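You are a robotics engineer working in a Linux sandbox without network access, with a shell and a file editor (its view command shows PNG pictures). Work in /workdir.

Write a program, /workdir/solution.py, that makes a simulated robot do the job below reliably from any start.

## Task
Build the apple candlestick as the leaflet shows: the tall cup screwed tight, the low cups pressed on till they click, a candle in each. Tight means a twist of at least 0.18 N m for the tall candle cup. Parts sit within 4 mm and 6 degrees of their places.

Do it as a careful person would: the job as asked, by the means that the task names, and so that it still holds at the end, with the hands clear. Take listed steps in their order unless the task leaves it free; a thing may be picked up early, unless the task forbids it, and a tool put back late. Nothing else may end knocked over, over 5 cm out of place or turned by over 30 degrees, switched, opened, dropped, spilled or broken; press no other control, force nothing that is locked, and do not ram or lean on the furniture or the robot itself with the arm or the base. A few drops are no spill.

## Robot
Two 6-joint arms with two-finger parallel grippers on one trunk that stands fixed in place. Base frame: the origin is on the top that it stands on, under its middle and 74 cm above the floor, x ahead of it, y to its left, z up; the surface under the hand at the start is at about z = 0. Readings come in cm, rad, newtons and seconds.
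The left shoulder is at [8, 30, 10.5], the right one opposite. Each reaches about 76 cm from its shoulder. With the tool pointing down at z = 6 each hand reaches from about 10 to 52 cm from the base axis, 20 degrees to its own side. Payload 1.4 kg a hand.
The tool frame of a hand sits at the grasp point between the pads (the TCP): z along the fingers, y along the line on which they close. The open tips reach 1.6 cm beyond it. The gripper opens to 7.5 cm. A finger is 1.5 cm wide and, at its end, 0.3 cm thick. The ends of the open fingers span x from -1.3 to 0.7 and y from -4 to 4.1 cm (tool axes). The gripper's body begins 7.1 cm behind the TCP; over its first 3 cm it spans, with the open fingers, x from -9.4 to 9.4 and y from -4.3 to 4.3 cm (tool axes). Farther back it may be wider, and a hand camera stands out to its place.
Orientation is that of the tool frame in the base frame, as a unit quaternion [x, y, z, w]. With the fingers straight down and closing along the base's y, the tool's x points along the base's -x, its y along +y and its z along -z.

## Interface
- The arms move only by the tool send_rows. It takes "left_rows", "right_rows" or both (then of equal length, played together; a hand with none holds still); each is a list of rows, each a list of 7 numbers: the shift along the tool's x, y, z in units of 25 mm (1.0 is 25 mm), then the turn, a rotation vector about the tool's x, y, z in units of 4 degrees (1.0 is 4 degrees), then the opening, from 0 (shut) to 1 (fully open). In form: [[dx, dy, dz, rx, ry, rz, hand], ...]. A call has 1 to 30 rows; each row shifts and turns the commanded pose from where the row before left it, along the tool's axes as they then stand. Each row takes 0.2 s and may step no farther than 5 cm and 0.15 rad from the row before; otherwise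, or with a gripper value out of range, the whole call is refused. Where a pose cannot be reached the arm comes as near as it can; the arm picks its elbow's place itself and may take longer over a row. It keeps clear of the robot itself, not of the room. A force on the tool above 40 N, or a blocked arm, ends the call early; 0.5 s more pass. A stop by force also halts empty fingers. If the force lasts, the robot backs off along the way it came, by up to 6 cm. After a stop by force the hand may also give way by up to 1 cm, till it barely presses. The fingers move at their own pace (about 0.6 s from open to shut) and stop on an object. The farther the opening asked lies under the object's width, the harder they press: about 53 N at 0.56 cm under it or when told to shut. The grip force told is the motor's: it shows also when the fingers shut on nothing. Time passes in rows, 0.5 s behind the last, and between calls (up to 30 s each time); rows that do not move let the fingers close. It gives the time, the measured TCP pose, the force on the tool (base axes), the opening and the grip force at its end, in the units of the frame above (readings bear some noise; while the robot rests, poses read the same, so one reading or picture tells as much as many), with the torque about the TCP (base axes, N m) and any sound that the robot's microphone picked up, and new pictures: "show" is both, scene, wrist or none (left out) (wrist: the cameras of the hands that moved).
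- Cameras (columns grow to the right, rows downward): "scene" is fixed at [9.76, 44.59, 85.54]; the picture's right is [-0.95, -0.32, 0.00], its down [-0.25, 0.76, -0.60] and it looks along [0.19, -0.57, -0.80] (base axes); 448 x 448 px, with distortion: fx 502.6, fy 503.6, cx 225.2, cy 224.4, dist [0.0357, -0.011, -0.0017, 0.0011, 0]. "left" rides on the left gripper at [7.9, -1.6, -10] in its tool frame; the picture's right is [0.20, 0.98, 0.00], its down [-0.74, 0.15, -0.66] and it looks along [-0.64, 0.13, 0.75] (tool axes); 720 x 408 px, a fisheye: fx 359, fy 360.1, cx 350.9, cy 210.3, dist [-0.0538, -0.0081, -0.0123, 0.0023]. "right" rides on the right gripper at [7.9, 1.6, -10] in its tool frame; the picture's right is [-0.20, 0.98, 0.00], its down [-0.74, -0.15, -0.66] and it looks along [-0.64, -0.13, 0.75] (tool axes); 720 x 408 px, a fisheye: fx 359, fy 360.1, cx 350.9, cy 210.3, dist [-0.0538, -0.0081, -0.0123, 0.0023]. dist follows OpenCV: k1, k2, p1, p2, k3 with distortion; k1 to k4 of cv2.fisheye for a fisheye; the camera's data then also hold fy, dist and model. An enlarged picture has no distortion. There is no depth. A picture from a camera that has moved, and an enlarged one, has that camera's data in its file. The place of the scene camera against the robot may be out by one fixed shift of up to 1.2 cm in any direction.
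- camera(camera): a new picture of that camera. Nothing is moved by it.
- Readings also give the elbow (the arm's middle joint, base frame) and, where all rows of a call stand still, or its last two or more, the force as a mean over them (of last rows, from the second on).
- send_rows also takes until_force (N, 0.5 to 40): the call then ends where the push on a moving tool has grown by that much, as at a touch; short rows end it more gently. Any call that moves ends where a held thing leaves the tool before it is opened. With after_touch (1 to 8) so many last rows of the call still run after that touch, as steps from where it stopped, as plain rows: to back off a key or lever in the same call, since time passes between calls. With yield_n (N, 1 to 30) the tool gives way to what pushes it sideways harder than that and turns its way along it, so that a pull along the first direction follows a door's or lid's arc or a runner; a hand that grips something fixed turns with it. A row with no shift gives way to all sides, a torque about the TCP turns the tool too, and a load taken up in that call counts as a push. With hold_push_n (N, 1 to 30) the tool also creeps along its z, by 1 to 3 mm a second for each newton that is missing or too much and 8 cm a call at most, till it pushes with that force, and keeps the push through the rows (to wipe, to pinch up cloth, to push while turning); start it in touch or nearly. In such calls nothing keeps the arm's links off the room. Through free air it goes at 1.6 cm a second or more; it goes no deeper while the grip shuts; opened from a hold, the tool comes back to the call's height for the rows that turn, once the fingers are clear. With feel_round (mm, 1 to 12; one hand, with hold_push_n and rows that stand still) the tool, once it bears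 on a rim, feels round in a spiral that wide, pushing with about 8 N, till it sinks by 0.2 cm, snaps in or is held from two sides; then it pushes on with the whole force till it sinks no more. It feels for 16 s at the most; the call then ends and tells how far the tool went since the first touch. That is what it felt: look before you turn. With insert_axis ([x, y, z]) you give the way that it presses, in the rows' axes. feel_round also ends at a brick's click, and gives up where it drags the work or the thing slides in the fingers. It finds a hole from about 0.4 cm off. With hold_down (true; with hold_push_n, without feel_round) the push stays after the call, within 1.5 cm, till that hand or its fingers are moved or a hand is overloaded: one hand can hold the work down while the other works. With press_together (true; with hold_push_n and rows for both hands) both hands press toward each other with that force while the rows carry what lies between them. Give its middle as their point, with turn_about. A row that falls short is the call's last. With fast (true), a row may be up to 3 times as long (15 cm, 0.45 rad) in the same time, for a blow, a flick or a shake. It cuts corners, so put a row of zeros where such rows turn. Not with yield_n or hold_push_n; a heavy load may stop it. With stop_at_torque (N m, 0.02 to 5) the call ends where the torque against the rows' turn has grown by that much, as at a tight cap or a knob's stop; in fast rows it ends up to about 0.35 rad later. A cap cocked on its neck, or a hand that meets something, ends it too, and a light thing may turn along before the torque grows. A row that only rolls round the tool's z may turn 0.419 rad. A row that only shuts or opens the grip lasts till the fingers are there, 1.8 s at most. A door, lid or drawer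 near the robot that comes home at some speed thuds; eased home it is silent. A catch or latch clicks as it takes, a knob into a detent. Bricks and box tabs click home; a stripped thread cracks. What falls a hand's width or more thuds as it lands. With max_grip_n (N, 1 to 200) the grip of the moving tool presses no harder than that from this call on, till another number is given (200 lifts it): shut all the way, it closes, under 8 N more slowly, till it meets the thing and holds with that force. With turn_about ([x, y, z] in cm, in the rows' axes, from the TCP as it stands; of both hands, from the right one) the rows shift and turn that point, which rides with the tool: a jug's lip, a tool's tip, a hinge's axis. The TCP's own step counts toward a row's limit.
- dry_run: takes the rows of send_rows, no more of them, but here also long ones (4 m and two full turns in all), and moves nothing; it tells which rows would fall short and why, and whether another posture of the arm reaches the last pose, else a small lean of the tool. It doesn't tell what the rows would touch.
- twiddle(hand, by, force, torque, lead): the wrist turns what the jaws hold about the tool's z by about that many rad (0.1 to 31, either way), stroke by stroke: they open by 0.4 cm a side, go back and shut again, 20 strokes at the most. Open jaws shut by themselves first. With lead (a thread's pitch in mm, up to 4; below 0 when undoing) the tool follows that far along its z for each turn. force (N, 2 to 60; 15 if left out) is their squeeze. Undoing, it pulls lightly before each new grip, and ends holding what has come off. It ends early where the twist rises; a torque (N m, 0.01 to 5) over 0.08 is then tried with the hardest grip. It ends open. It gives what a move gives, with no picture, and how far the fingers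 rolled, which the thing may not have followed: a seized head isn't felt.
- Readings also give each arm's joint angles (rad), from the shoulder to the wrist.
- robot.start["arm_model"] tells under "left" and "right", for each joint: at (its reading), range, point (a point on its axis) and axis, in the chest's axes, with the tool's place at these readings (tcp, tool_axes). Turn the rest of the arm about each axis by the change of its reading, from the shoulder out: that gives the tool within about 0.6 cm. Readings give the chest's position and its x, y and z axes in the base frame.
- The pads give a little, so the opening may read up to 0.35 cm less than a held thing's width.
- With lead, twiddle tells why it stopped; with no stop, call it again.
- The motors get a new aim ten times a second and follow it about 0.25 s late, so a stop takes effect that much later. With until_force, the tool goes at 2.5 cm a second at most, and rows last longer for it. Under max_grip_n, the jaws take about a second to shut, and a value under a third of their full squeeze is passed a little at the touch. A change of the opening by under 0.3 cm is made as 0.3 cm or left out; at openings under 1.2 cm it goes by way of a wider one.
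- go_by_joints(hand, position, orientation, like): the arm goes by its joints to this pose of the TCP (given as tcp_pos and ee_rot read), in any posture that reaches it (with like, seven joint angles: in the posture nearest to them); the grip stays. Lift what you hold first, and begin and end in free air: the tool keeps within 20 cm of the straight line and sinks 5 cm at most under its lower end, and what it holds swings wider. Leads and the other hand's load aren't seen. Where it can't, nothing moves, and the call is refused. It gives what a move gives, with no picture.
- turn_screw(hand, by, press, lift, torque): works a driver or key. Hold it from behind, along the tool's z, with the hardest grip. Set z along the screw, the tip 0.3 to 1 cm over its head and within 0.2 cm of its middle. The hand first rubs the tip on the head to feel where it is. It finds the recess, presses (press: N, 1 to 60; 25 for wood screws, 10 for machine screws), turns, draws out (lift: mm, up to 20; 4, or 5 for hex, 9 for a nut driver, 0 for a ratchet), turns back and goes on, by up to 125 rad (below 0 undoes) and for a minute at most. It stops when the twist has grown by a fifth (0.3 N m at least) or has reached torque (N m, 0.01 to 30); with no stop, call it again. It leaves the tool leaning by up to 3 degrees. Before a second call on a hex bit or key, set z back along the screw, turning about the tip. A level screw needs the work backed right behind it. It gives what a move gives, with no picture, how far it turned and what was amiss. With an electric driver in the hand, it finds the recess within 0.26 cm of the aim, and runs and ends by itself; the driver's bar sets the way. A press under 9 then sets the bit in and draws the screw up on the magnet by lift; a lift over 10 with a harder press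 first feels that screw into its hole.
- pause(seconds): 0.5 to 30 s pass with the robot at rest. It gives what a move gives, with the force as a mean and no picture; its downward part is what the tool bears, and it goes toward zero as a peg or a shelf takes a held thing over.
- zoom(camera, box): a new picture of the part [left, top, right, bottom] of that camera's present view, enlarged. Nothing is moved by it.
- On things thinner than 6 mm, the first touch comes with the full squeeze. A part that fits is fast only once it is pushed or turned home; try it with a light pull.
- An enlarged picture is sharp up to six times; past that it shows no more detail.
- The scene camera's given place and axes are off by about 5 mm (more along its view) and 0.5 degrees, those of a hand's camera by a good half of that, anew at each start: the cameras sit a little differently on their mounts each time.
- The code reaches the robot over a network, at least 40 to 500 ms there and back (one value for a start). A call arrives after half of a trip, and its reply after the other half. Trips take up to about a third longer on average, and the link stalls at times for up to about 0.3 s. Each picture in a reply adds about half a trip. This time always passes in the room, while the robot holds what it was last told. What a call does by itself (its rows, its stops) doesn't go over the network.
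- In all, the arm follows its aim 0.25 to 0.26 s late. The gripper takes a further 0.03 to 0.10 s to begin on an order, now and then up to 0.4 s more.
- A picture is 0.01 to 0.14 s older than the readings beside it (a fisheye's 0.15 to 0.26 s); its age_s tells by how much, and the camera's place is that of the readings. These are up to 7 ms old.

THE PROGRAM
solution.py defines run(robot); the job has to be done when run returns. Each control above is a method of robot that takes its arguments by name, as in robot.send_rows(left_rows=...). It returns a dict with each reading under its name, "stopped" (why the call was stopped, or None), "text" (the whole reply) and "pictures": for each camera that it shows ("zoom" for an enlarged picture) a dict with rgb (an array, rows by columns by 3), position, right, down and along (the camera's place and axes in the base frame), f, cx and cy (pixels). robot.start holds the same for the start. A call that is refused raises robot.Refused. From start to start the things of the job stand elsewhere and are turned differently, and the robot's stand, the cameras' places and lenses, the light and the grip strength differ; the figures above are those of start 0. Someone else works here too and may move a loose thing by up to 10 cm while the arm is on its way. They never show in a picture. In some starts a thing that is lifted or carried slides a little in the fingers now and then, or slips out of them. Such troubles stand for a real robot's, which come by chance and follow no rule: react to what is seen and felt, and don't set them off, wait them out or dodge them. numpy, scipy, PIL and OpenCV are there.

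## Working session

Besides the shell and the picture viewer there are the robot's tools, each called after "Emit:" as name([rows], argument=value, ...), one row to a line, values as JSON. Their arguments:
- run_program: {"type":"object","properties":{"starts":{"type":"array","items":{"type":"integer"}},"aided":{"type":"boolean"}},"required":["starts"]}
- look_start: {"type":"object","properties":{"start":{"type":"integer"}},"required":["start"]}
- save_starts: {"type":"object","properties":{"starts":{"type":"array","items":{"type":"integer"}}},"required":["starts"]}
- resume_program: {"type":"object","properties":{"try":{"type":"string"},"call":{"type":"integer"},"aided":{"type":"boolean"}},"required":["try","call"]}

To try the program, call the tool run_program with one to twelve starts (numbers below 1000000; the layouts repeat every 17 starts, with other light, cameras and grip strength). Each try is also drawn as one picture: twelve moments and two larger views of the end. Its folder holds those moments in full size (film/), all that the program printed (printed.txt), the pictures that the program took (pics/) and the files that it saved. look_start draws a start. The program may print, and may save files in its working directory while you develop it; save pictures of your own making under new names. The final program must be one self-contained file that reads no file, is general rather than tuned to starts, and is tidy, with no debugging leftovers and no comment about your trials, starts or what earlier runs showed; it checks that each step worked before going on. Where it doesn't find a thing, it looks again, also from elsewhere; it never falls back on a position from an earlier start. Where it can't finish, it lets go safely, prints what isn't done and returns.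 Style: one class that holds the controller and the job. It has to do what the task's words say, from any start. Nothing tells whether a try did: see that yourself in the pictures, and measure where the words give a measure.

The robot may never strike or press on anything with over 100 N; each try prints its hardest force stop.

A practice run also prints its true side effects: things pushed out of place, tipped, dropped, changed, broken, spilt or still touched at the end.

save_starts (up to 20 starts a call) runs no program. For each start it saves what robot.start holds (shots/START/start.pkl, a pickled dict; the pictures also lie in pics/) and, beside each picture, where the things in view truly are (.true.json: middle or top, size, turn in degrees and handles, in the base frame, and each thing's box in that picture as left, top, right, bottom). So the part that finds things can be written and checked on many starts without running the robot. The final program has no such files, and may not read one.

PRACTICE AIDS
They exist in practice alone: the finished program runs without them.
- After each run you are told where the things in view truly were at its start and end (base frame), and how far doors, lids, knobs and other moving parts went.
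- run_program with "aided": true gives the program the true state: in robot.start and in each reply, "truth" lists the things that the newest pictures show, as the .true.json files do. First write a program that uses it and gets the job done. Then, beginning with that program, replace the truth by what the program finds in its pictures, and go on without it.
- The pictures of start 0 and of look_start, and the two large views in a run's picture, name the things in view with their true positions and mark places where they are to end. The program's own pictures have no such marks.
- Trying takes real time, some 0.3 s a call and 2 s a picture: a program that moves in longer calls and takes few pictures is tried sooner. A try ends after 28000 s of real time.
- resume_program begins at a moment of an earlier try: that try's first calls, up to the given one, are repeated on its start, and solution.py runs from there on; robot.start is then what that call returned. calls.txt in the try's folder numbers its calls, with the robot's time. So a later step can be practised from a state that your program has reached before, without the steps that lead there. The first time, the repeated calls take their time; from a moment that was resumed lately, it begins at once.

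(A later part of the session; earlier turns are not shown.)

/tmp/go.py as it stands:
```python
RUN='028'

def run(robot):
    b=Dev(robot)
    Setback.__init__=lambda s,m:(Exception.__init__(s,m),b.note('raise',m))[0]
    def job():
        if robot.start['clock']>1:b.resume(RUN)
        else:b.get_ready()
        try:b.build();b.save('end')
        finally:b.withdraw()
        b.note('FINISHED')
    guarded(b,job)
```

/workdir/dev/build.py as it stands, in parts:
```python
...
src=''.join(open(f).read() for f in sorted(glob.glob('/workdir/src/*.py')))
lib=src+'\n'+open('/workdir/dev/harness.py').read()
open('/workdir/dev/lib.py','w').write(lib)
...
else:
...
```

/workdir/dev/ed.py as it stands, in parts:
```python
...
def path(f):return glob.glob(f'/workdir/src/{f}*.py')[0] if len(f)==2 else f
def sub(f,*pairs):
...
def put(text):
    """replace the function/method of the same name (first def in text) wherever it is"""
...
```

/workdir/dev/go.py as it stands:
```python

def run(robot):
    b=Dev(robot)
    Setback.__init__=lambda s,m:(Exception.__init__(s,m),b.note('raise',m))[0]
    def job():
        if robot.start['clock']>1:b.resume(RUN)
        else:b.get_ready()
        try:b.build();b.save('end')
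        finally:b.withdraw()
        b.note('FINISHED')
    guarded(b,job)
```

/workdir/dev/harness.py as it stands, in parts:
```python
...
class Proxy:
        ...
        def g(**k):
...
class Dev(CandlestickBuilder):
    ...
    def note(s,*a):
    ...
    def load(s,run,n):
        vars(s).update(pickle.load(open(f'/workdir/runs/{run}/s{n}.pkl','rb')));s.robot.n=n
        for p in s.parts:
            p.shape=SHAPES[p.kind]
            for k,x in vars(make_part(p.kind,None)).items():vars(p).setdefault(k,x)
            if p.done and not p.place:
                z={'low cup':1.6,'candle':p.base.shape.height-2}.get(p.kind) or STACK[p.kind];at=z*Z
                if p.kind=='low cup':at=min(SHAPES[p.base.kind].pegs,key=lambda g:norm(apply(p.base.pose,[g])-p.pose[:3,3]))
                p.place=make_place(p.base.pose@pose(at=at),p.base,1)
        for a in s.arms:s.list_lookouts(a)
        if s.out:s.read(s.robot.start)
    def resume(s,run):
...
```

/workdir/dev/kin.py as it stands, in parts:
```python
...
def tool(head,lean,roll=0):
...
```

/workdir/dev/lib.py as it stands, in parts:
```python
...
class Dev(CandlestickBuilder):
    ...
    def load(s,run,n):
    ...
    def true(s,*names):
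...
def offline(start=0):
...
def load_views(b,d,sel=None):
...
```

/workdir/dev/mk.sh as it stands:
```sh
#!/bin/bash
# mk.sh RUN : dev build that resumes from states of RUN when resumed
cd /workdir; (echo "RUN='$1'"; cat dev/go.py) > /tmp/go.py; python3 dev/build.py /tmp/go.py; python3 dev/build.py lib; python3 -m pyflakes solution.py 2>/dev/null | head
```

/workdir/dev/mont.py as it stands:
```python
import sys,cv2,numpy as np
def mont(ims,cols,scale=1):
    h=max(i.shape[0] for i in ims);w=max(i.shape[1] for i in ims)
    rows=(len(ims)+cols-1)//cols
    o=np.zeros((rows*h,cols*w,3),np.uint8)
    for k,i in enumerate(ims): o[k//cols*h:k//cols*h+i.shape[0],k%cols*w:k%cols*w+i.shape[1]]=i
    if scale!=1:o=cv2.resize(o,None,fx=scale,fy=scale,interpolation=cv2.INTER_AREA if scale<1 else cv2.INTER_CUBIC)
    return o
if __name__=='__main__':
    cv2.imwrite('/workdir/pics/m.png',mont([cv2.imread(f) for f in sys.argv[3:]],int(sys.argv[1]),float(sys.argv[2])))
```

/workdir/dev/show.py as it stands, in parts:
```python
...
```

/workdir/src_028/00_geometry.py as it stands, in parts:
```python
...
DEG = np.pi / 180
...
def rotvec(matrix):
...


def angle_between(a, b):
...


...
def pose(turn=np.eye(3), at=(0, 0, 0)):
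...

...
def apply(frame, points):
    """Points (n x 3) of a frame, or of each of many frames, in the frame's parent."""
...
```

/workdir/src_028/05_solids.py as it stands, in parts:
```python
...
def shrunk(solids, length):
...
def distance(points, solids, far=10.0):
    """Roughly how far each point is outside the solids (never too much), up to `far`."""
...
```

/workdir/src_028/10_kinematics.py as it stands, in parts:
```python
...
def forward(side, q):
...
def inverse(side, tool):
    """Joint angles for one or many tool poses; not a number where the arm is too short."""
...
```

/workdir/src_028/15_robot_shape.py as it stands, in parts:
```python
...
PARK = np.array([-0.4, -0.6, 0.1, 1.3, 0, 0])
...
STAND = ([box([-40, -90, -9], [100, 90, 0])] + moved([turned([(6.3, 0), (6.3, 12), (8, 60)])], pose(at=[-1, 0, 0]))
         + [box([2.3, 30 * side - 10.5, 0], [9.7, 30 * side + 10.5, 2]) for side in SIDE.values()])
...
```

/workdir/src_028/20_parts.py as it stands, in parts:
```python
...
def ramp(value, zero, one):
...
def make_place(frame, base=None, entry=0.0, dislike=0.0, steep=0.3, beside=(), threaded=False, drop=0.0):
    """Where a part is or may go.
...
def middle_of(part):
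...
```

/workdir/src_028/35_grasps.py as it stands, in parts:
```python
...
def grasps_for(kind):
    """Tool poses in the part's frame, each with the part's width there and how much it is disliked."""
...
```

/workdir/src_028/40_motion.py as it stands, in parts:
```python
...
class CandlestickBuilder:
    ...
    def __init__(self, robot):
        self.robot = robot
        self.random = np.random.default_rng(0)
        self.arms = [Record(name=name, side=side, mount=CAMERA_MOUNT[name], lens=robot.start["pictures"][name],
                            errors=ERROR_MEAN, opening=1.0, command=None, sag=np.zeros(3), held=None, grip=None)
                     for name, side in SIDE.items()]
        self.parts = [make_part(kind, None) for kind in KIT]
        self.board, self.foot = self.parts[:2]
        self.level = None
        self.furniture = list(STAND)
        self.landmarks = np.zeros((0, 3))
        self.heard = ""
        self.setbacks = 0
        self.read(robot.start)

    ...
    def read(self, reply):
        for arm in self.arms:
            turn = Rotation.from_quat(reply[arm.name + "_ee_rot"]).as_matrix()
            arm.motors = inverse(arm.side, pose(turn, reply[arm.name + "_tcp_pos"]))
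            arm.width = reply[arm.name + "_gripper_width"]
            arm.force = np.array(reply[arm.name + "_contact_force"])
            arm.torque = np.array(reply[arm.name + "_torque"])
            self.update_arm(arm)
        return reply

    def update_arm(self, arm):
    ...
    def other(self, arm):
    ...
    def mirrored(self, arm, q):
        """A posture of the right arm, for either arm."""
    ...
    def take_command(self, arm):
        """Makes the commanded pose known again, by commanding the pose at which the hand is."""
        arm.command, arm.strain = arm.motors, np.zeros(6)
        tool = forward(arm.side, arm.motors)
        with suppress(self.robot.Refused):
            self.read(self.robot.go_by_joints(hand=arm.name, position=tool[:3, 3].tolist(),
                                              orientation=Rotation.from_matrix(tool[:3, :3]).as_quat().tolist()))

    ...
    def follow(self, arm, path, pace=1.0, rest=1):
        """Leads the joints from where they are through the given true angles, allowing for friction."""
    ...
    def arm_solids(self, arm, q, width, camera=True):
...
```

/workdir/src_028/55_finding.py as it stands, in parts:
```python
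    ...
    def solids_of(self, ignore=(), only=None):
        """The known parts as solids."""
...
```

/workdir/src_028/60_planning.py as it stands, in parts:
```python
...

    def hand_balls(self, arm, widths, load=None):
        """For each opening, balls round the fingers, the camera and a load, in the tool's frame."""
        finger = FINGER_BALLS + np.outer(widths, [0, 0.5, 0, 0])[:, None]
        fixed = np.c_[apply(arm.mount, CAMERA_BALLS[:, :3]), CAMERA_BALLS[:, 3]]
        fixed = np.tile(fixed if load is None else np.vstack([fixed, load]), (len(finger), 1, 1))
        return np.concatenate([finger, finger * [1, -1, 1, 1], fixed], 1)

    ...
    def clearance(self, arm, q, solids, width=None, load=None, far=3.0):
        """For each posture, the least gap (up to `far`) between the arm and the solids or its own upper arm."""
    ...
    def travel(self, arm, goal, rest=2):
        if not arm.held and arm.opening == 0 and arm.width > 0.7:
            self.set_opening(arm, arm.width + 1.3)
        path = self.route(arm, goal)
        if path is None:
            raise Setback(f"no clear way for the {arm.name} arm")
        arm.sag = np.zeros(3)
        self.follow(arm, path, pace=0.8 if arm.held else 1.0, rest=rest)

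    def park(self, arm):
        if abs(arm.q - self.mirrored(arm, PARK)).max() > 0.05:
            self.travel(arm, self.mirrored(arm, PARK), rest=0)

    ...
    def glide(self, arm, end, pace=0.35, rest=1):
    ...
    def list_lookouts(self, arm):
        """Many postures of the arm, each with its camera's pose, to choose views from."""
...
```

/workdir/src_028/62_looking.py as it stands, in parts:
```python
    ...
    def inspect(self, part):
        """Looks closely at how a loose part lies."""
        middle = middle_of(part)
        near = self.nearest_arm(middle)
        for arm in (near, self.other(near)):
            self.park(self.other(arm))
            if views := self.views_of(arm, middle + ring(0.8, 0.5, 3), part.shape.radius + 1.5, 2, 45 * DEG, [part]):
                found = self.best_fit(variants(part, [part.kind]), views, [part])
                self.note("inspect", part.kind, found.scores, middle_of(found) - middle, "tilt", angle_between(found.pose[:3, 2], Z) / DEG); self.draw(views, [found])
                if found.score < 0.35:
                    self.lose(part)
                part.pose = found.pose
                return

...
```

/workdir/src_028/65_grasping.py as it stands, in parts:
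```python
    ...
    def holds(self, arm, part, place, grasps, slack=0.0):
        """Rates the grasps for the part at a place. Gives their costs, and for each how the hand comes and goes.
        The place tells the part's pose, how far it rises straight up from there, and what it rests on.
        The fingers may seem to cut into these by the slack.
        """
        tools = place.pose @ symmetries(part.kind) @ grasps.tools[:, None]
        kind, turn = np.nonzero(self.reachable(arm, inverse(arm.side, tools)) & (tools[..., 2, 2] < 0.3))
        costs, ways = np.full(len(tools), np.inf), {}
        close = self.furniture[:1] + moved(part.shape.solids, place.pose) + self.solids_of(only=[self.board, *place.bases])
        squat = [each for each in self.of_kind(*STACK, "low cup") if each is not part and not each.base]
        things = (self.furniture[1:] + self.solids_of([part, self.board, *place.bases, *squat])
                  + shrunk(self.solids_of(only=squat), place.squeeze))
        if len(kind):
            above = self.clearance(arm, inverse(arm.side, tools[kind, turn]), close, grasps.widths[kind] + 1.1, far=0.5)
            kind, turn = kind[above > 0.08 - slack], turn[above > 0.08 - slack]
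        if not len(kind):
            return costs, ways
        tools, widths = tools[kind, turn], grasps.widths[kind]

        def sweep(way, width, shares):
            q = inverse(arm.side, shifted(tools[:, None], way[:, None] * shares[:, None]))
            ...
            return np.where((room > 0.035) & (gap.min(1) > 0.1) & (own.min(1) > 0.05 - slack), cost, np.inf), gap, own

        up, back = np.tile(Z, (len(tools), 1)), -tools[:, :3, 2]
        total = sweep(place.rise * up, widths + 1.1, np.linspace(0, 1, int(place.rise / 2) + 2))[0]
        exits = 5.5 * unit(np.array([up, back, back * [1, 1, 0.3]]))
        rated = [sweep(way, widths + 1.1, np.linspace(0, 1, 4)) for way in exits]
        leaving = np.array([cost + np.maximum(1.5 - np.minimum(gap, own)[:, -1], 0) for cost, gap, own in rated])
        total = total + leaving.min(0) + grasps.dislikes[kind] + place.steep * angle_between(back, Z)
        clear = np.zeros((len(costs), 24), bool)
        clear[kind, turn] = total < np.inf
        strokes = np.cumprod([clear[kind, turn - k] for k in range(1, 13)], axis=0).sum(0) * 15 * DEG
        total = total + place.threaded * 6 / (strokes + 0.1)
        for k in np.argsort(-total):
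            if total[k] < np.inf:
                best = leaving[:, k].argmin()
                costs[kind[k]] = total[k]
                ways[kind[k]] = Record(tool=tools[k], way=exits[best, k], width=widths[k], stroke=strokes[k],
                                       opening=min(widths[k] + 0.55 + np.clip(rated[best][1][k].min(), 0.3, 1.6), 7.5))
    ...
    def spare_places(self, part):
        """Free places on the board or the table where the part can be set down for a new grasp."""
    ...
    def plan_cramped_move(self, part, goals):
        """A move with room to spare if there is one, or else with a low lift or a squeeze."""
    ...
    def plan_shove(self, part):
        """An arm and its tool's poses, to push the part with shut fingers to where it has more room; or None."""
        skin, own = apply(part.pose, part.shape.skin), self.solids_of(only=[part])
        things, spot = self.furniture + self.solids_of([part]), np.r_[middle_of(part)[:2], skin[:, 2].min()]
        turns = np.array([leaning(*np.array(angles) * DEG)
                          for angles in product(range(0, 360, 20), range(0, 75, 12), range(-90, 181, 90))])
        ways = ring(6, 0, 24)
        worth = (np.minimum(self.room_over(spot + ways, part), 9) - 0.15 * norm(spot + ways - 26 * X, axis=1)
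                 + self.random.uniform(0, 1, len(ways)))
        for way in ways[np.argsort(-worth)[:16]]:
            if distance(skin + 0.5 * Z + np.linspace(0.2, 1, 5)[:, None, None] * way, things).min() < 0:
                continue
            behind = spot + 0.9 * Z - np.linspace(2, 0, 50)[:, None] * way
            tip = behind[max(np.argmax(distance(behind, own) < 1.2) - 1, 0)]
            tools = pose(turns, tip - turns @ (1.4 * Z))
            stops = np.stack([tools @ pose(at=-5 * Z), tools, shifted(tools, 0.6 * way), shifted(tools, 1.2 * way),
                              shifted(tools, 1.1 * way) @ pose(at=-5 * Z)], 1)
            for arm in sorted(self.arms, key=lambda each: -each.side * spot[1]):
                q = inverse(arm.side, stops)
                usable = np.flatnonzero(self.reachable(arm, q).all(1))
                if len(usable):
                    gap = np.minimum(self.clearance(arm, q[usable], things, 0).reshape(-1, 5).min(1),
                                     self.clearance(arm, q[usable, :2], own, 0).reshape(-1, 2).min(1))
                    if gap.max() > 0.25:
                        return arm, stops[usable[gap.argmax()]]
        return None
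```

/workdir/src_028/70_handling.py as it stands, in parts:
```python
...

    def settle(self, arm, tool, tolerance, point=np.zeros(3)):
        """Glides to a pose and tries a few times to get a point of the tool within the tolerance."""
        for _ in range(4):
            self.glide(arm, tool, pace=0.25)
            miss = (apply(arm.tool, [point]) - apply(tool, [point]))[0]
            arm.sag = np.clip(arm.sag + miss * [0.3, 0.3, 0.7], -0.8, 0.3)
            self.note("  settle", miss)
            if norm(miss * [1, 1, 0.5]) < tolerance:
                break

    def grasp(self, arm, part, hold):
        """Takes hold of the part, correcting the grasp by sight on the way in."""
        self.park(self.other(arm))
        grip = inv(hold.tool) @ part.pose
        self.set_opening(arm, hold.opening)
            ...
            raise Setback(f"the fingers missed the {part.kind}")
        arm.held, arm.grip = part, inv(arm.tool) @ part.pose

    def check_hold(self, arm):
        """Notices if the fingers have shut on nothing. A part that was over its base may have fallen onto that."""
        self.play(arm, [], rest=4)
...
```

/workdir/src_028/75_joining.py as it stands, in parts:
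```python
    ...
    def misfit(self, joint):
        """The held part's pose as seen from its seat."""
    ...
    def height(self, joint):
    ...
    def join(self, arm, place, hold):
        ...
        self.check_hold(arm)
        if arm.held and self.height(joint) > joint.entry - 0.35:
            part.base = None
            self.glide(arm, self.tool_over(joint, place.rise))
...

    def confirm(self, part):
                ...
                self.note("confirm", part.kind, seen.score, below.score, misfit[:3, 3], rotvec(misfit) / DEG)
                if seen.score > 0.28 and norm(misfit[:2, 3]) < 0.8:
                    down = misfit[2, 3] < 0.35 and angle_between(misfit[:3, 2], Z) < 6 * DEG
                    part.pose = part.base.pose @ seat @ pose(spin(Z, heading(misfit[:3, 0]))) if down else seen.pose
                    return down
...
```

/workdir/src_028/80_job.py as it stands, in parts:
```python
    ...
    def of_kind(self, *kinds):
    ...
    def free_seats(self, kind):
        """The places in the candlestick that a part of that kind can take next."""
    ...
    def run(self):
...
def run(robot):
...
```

```bash
cd /workdir/dev; export OMP_NUM_THREADS=1 OPENBLAS_NUM_THREADS=1; cat > g4.py <<'E'
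from rect import *
for run,s,ns in(('028_start48',58,(126,140,146,588,590,604)),('028_start46',58,(409,415,416,417,418)),('028_start36',58,(70,71,72,73,79,80,81))):
    b=offline(6); b.robot.n=0;b.list_lookouts=lambda a:0; b.load(run,s)
    for n,v in load_views(b,'/workdir/runs/'+run,sel=ns).items():
        a=v.arm
        for e,(m,w,_) in zip(b.arms,v.postures): e.motors,e.width=m,w;b.update_arm(e)
        o=b.other(a)
        print(run[-2:],n,a.name[0],a.motors,a.tool[:3,3].round(),'gaps true/motor',*[np.r_[[b.clearance(a,q,S,far=9.)[0] for S in([],STAND[1:2],STAND[2:],b.arm_solids(o,o.q,o.width))]].round(1) for q in(a.q,a.motors)])
E
python3 g4.py; grep -n "like" ../dev/*.py | grep go_by | head -3; python3 -c "
import pickle;s=pickle.load(open('/workdir/shots/0/start.pkl','rb'));print([k for k in s])"
```

```text
48 126 l [ 0.76 -0.17  0.75  1.32 -0.08 -0.69] [16. 37.  6.] gaps true/motor [1.5 1.5 1.5 1.5] [0.5 0.5 0.5 0.5]
48 140 l [ 1.   -0.15  0.78  1.23  0.08 -0.44] [15. 38.  5.] gaps true/motor [1.7 1.7 1.7 1.7] [1.3 1.3 1.3 1.3]
48 588 r [ 1.24  0.61 -0.22  1.05 -0.47  1.61] [11. 15.  8.] gaps true/motor [9.  5.3 4.3 6.1] [9.  3.7 5.1 4.5]
48 604 r [ 1.25  0.55 -0.12  0.97 -0.48  1.71] [11. 14.  8.] gaps true/motor [9.  5.1 4.1 5.9] [9.  3.5 5.  4.4]
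46 409 l [-1.3   0.98 -0.8   0.7   0.45  0.58] [ 16. -30.   5.] gaps true/motor [ 9.   1.6  3.6 -0.7] [9.  2.1 5.  0.5]
46 418 l [-1.26  0.87 -0.57  0.63  0.51  0.6 ] [ 17. -27.   4.] gaps true/motor [9.  2.6 4.6 1.5] [9.  3.1 5.9 2.6]
36 71 l [-2.2  -0.55  1.03  0.95 -0.31  1.59] [ 3. 11.  5.] gaps true/motor [2.9 1.5 2.7 2.9] [2.6 1.8 2.6 2.6]
36 79 l [-2.18 -0.56  0.88  1.11 -0.3   1.61] [ 3. 11.  9.] gaps true/motor [2.6 1.9 2.6 2.6] [2.  1.8 2.  2. ]
36 81 l [-2.17 -0.56  0.88  1.12 -0.3   1.61] [ 3. 11.  9.] gaps true/motor [2.7 1.8 2.7 2.7] [2.1 1.8 2.1 2.1]
['stopped', 'text', 'clock', 'left_tcp_pos', 'left_ee_rot', 'left_contact_force', 'left_torque', 'left_gripper_width', 'left_grasp_force', 'left_joint angles', 'left_elbow', 'right_tcp_pos', 'right_ee_rot', 'right_contact_force', 'right_torque', 'right_gripper_width', 'right_grasp_force', 'right_joint angles', 'right_elbow', 'chest position', 'chest axes', 'pictures', 'arm_model']
```

```bash
cd /workdir; cat > dev/e33.py <<'E'
import sys;sys.path.insert(0,'/workdir/dev')
from ed import *
put('''
    def settle(self, arm, tool, tolerance, point=np.zeros(3)):
        """Glides to a pose and tries a few times to get a point of the tool within the tolerance."""
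        for attempt in range(5):
            self.glide(arm, tool, pace=0.25)
            miss = (apply(arm.tool, [point]) - apply(tool, [point]))[0]
            self.note("  settle", miss)
            if attempt == 0 and norm(miss) > 0.55:
                self.take_command(arm)
            else:
                arm.sag = np.clip(arm.sag + miss * [0.3, 0.3, 0.7], -0.8, [0.8, 0.8, 0.3])
            if norm(miss * [1, 1, 0.5]) < tolerance:
                break
''')
sub('60','''        self.follow(arm, path, pace=0.8 if arm.held else 1.0, rest=rest)
''','''        self.follow(arm, path, pace=0.8 if arm.held else 1.0, rest=rest)
        if norm((arm.tool - forward(arm.side, goal))[:3, 3]) > 0.7:
            self.note("resync", (arm.tool - forward(arm.side, goal))[:3, 3], rest)
            arm.command = None
''')
sub('40','''            arm.width = reply''','''            arm.joint_readings = reply[arm.name + "_joint angles"]
            arm.width = reply''','''position=tool[:3, 3].tolist(),
''','''position=tool[:3, 3].tolist(), like=list(arm.joint_readings),
''',"held=None, grip=None)","held=None, grip=None,\n                            failed_tools=[])")
sub('65','''        things = (self.furniture[1:] + self.solids_of([part, self.board, *place.bases, *squat])
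                  + shrunk(self.solids_of(only=squat), place.squeeze))
''','''        things = (self.furniture[1:] + self.solids_of([part, self.board, *place.bases, *squat])
                  + shrunk(self.solids_of(only=squat), place.squeeze) + self.parked_solids(self.other(arm)))
''','''        clear = np.zeros((len(costs), 24), bool)
''','''        for tool in arm.failed_tools:
            total += 4 * (norm((tools - tool)[:, :3, 3], axis=1) < 3) * ramp(norm(rotvec(inv(tool) @ tools), axis=1), 0.8, 0)
        clear = np.zeros((len(costs), 24), bool)
''',"self.clearance(arm, q[usable], things, 0)","self.clearance(arm, q[usable], around, 0)",
'''                q = inverse(arm.side, stops)
''','''                q, around = inverse(arm.side, stops), things + self.parked_solids(self.other(arm))
''')
sub('60','''    def hand_balls(self''','''    def parked_solids(self, arm):
        return self.arm_solids(arm, self.mirrored(arm, PARK), 0)

    def hand_balls(self''')
sub('70','''        self.park(self.other(arm))
        grip = inv(hold.tool) @ part.pose
''','''        self.park(self.other(arm))
        arm.failed_tools.append(hold.tool)
        grip = inv(hold.tool) @ part.pose
''','''        arm.held, arm.grip = part, inv(arm.tool) @ part.pose

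''','''        arm.held, arm.grip = part, inv(arm.tool) @ part.pose
        arm.failed_tools.pop()

''')
sub('75','''        if arm.held and self.height(joint) > joint.entry - 0.35:
''','''        astray = norm(self.misfit(joint)[:2, 3]) > 0.6 and not (part.felt_home or place.threaded)
        if arm.held and (astray or self.height(joint) > joint.entry - 0.35):
''','''                if seen.score > 0.28 and norm(misfit[:2, 3]) < 0.8:
                    down = misfit[2, 3] < 0.35 and angle_between(misfit[:3, 2], Z) < 6 * DEG
''','''                centred = norm(misfit[:2, 3]) < 0.6
                if seen.score > (0.28 if centred else 0.45):
                    down = centred and misfit[2, 3] < 0.35 and angle_between(misfit[:3, 2], Z) < 6 * DEG
''')
sub('/workdir/dev/harness.py',"        for a in s.arms:s.list_lookouts(a)\n","        for a in s.arms:s.list_lookouts(a);vars(a).setdefault('failed_tools',[])\n")
E
python3 dev/e33.py; python3 dev/build.py lib; cd dev; export OMP_NUM_THREADS=1 OPENBLAS_NUM_THREADS=1; grep SAVED ../runs/028_start46/log.txt | sed -n 5p; cat > g5.py <<'E'
from rect import *
import re
run='028_start46';n=[int(l[1:].split()[0]) for l in open(f'/workdir/runs/{run}/log.txt') if 'SAVED tall' in l][0]
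b=offline(6); b.robot.n=0;b.list_lookouts=lambda a:0; b.load(run,n)
p=b.of_kind('tall cup')[0];g=grasps_for(p.kind);print(middle_of(p))
L=np.array([round(angle_between(t[:3,2],-Z)/DEG)*np.sign(t[0,2]+1e-6) for t in g.tools]).astype(int)
for pl in [make_place(p.pose),*b.free_seats(p.kind),*[x for x in b.spare_places(p) if x.pose[2,2]>.9]]:
    print(pl.pose[:3,3],*[list(map(int,L[:31][np.isfinite(b.holds(a,p,pl,g)[0][:31])][[0,-1]])) if np.isfinite(b.holds(a,p,pl,g)[0][:31]).any() else None for a in b.arms])
for pl in b.spare_places(p):
    c=[np.isfinite(b.holds(a,p,pl,g)[0][:31]) for a in b.arms];print([int(L[:31][x].max()) if x.any() else 0 for x in c],end='')
E
python3 g5.py
```

```text
[317 909s 1370r] SAVED tall cup
[ 23.68 -27.92   2.85]
[ 21.26 -28.52   2.31] None None
[32.12 -3.67 15.65] [-50, 100] [-50, 100]
[22.   12.5   1.05] [-50, 60] [-10, 60]
[35.5  17.    1.05] [-50, 60] [-45, 55]
[ 20.5  -10.     1.05] [-5, 60] [-35, 60]
[26.5  35.   -0.15] [-50, 55] None
[100, 100][100, 100][65, 100][0, 95][65, 85][100, -25][100, -30][100, 100][60, 60][100, 100][100, 0][95, 0][-25, 100][-25, 65][95, -25][100, 0][100, 75][60, 55][0, 100][0, 0][-40, 100][0, 100][80, 70][0, -25][100, 50][100, 95][60, 60][95, 0][100, 0][100, 0][90, 0][0, 0][45, 0][100, 0][100, 0][55, 0]
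```

```bash
cd /workdir/dev; export OMP_NUM_THREADS=1 OPENBLAS_NUM_THREADS=1; cat > g5.py <<'E'
from rect import *
import re
run='028_start46';n=317
b=offline(6); b.robot.n=0;b.list_lookouts=lambda a:0; b.load(run,n)
p=b.of_kind('tall cup')[0];g=grasps_for(p.kind);print(middle_of(p),p.pose[:3,2])
v=list(load_views(b,'/workdir/runs/'+run,sel=range(325,332)).values())[0];p.pose=dict(v.parts)['tall cup'];print(middle_of(p),p.pose[:3,2])
L=np.array([round(angle_between(t[:3,2],-Z)/DEG)*np.sign(t[0,2]+1e-6) for t in g.tools]).astype(int)
for a in b.arms:
    c=b.holds(a,p,make_place(p.pose),g)[0];print([(int(L[k]),float(g.widths[k]),round(c[k])) for k in np.flatnonzero(np.isfinite(c))])
a=b.arms[0]
own=[(distance(apply(t,h[:,:3]),p.shape.solids)-h[:,3]).min() for t,h in zip(g.tools,b.hand_balls(a,g.widths+1.1))]
print('self-colliding',[(int(L[k]),float(g.widths[k])) for k in range(len(L)) if own[k]<.08])
m=b.plan_cramped_move(p,b.free_seats(p.kind));print(m and (m.cost,m.arm.name,m.place.pose[:3,3]))
E
python3 g5.py; grep -E "^\[32[0-3] " ../runs/028_start46/log.txt | cut -c1-150
```

```text
[ 23.68 -27.92   2.85] [0.95 0.24 0.21]
[ 23.69 -27.78   2.65] [0.93 0.26 0.26]
[]
[]
self-colliding []
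None
[323 931s 1387r] inspect tall cup [0.72 0.74] [ 0.01  0.15 -0.21] tilt 74.95
[323 931s 1394r] plan low cup left cost 7.32 from [ 26.55 -21.8    2.97] lean 40.00 to [35.5  17.    1.05] 3.20 2.70
```

```bash
cd /workdir; ls runs/028_start43/film; python3 - <<'E'
import json
for s in (0,9):
    d=json.load(open(f'/workdir/shots/{s}/pics/000_scene.true.json'));print([k for k in d])
    for t in d['things']:
        if 'foot' in t['name'] or 'long' in t['name']:print(t)
for s in range(17):
    d=json.load(open(f'/workdir/shots/{s}/pics/000_scene.true.json'))
    print(s,[t['yaw'] for t in d['things'] if 'foot' in t['name'] or 'board' in t['name']],end='; ')
E
```

```text
00_0s.png
01_54s.png
02_141s.png
03_281s.png
04_441s.png
05_849s.png
06_1053s.png
07_1441s.png
08_1770s.png
09_2183s.png
10_3004s.png
11_3164s.png
['time_s', 'things']
{'name': 'candlestick foot', 'centre': [38.0, -3.0, 9.1], 'size': [14.0, 14.0, 15.7], 'yaw': -90.0, 'tilt': 0, 'foot_top_z': [1.2, 16.9], 'box': [133, 207, 204, 289]}
{'name': 'long candle arm', 'centre': [44.5, 17.0, 2.5], 'size': [21.2, 2.8, 2.5], 'yaw': -90.0, 'tilt': 0, 'foot_top_z': [1.2, 3.7], 'box': [53, 281, 125, 395]}
['time_s', 'things']
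{'name': 'candlestick foot', 'centre': [33.3, -8.3, 9.1], 'size': [14.0, 14.0, 15.7], 'yaw': -7.0, 'tilt': 0, 'foot_top_z': [1.2, 16.9], 'box': [218, 199, 253, 270]}
{'name': 'long candle arm', 'centre': [44.5, 12.0, 2.5], 'size': [21.2, 2.8, 2.5], 'yaw': -90.0, 'tilt': 0, 'foot_top_z': [1.2, 3.7], 'box': [204, 155, 257, 203]}
0 [-90.0, -90.0]; 1 [-90.0, -90.0]; 2 [-88.0, -88.0]; 3 [-90.0, -90.0]; 4 [-89.0, -89.0]; 5 [-88.0, -88.0]; 6 [85.0, -90.0]; 7 [-90.0, -90.0]; 8 [-90.0, -90.0]; 9 [-7.0, -90.0]; 10 [-89.0, -89.0]; 11 [-90.0, -90.0]; 12 [-90.0, -90.0]; 13 [-90.0, -90.0]; 14 [-90.0]; 15 [-90.0]; 16 [-90.0, -90.0]; 
```

View /workdir/runs/028_start43/film.png

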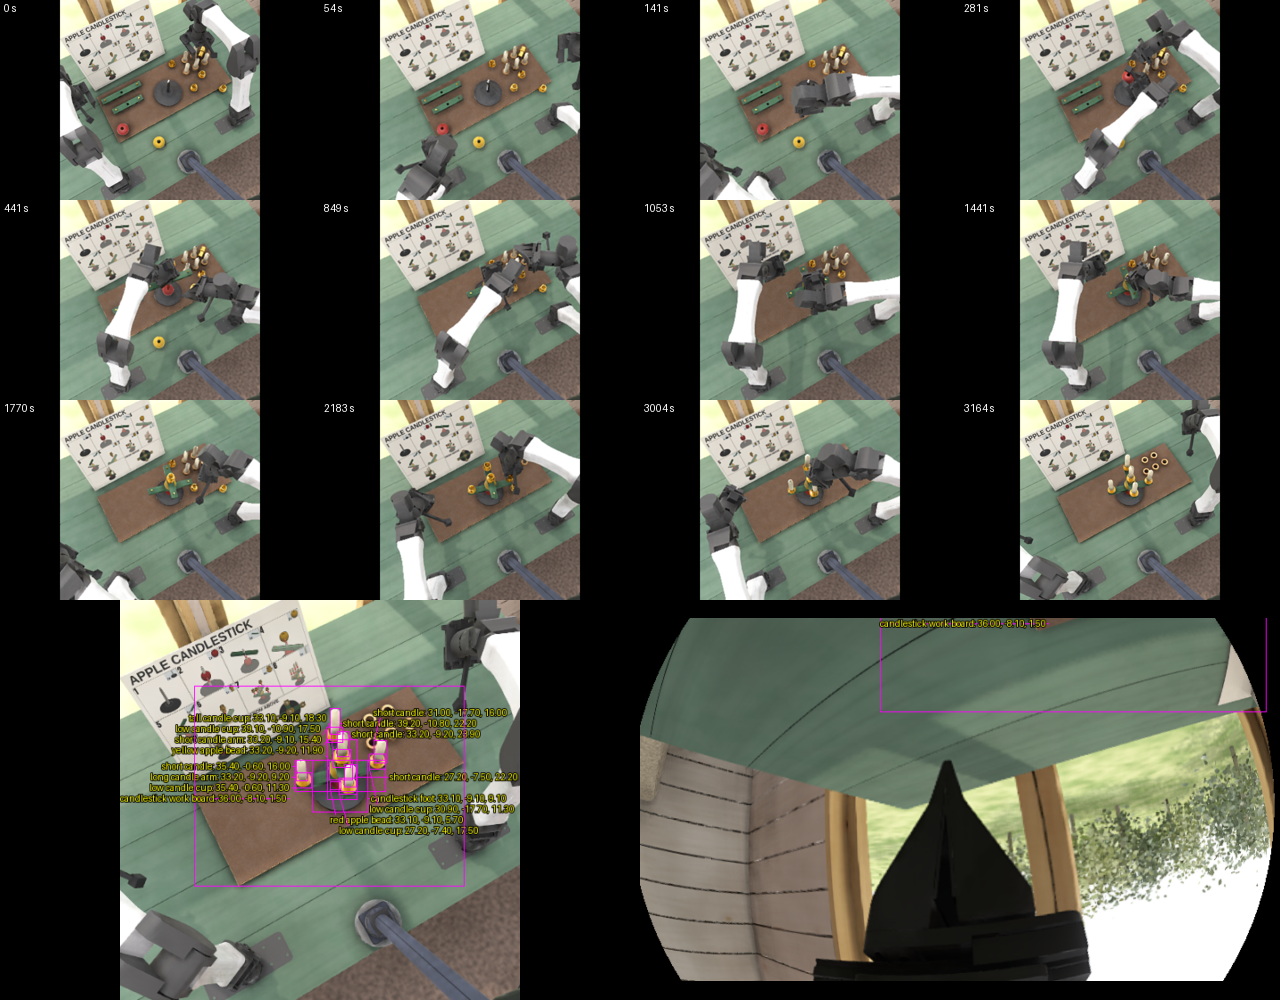

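```bash
cd /workdir; dev/mk.sh 028; grep SAVED runs/028_start48/log.txt | tail -3
```

```text
[1813 4639s 5813r] SAVED candle
[1861 4752s 5937r] SAVED candle
[1921 4909s 6093r] SAVED end
```

```bash
cd /workdir && ls && wc -l src/* solution.py && ls runs | tail -30 && df -h . && free -m
```

```text
dev
pics
runs
shots
solution.py
src
src_022
src_025
src_028
start0
    85 src/00_geometry.py
    83 src/05_solids.py
    89 src/10_kinematics.py
    48 src/15_robot_shape.py
   148 src/20_parts.py
   117 src/25_fitting.py
   104 src/30_search.py
    55 src/35_grasps.py
   180 src/40_motion.py
   121 src/50_calibration.py
   109 src/55_finding.py
   149 src/60_planning.py
    85 src/62_looking.py
   151 src/65_grasping.py
    95 src/70_handling.py
   231 src/75_joining.py
   227 src/80_job.py
  2186 solution.py
  4263 total
024_start27
025_start17
025_start22
025_start23
025_start24
025_start27
025_start28
025_start30
025_start33
026_start23
027_start34
027_start35
027_start36
027_start37
027_start38
027_start40
027_start42
027_start43
027_start46
027_start48
027_start49
027_start50
028_start35
028_start36
028_start38
028_start42
028_start43
028_start46
028_start48
028_start49
Filesystem      Size  Used Avail Use% Mounted on
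/dev/vda        252G  5.9G   76G   8% /
               total        used        free      shared  buff/cache   available
Mem:            3984         316        3721          13         139        3667
Swap:              0           0           0
```

Emit:
resume_program(try="028_start48", call=1861)

```text
start 48: the program ran to its end; ended at 4925 s after 60 calls; force stops 0; side effects: none; picture: runs/029_start48/film.png
truly, at the start (base frame, cm): candlestick foot middle [33.0, 7.0, 9.1], turned -90.0 degrees; red apple bead middle [16.0, 37.9, 2.6], turned 11.0 degrees; long candle arm middle [43.4, 6.6, 2.5], turned 89.0 degrees; yellow apple bead middle [10.1, 14.5, 2.3], turned -100.0 degrees; short candle arm middle [32.5, 27.0, 2.5], turned -90.0 degrees; short candle middle [33.5, -7.0, 6.2], turned -90.0 degrees; short candle middle [33.5, -12.5, 6.2], turned -90.0 degrees; short candle middle [33.5, -18.0, 6.2], turned -90.0 degrees; short candle middle [39.5, -9.7, 6.2], turned -90.0 degrees; short candle middle [39.5, -15.2, 6.2], turned -90.0 degrees; tall candle cup middle [35.7, -24.0, 2.9], turned 14.0 degrees; low candle cup middle [28.0, -4.5, 2.9], turned -90.0 degrees; low candle cup middle [28.0, -11.5, 2.9], turned -90.0 degrees; low candle cup middle [16.3, -3.4, 1.8], turned -48.0 degrees; low candle cup middle [16.7, -15.1, 1.7], turned -50.0 degrees; candlestick leaflet middle [57.4, 15.2, 13.3], turned -93.0 degrees
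truly, at the end (base frame, cm): candlestick foot middle [33.6, 6.8, 9.1], turned -95.0 degrees; red apple bead middle [33.5, 6.8, 5.7], turned 104.0 degrees; long candle arm middle [33.6, 6.8, 9.2], turned 84.0 degrees; yellow apple bead middle [33.6, 6.7, 11.9], turned 37.0 degrees; short candle arm middle [33.5, 6.8, 15.4], turned -6.0 degrees; short candle middle [27.4, 7.5, 22.2], turned -105.0 degrees; short candle middle [34.5, 15.6, 16.0], turned -133.0 degrees; short candle middle [33.6, 6.8, 23.9], turned -68.0 degrees; short candle middle [32.6, -2.0, 16.0], turned -71.0 degrees; short candle middle [39.7, 6.1, 22.2], turned -121.0 degrees; tall candle cup middle [33.6, 6.8, 18.3], turned -96.0 degrees; low candle cup middle [32.7, -1.9, 11.3], turned -56.0 degrees; low candle cup middle [34.5, 15.6, 11.3], turned -68.0 degrees; low candle cup middle [27.4, 7.5, 17.5], turned -147.0 degrees; low candle cup middle [39.7, 6.1, 17.5], turned 62.0 degrees; candlestick leaflet middle [57.4, 15.2, 13.3], turned -93.0 degrees
truly, parts that move: right sixth garden window turns from 0 (shut) to 70 (open) degrees: 0 at the start, 0 to 0 on the way, 0 at the end; left sixth garden window turns from 0 (shut) to 70 (open) degrees: 0 at the start, 0 to 0 on the way, 0 at the end
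```

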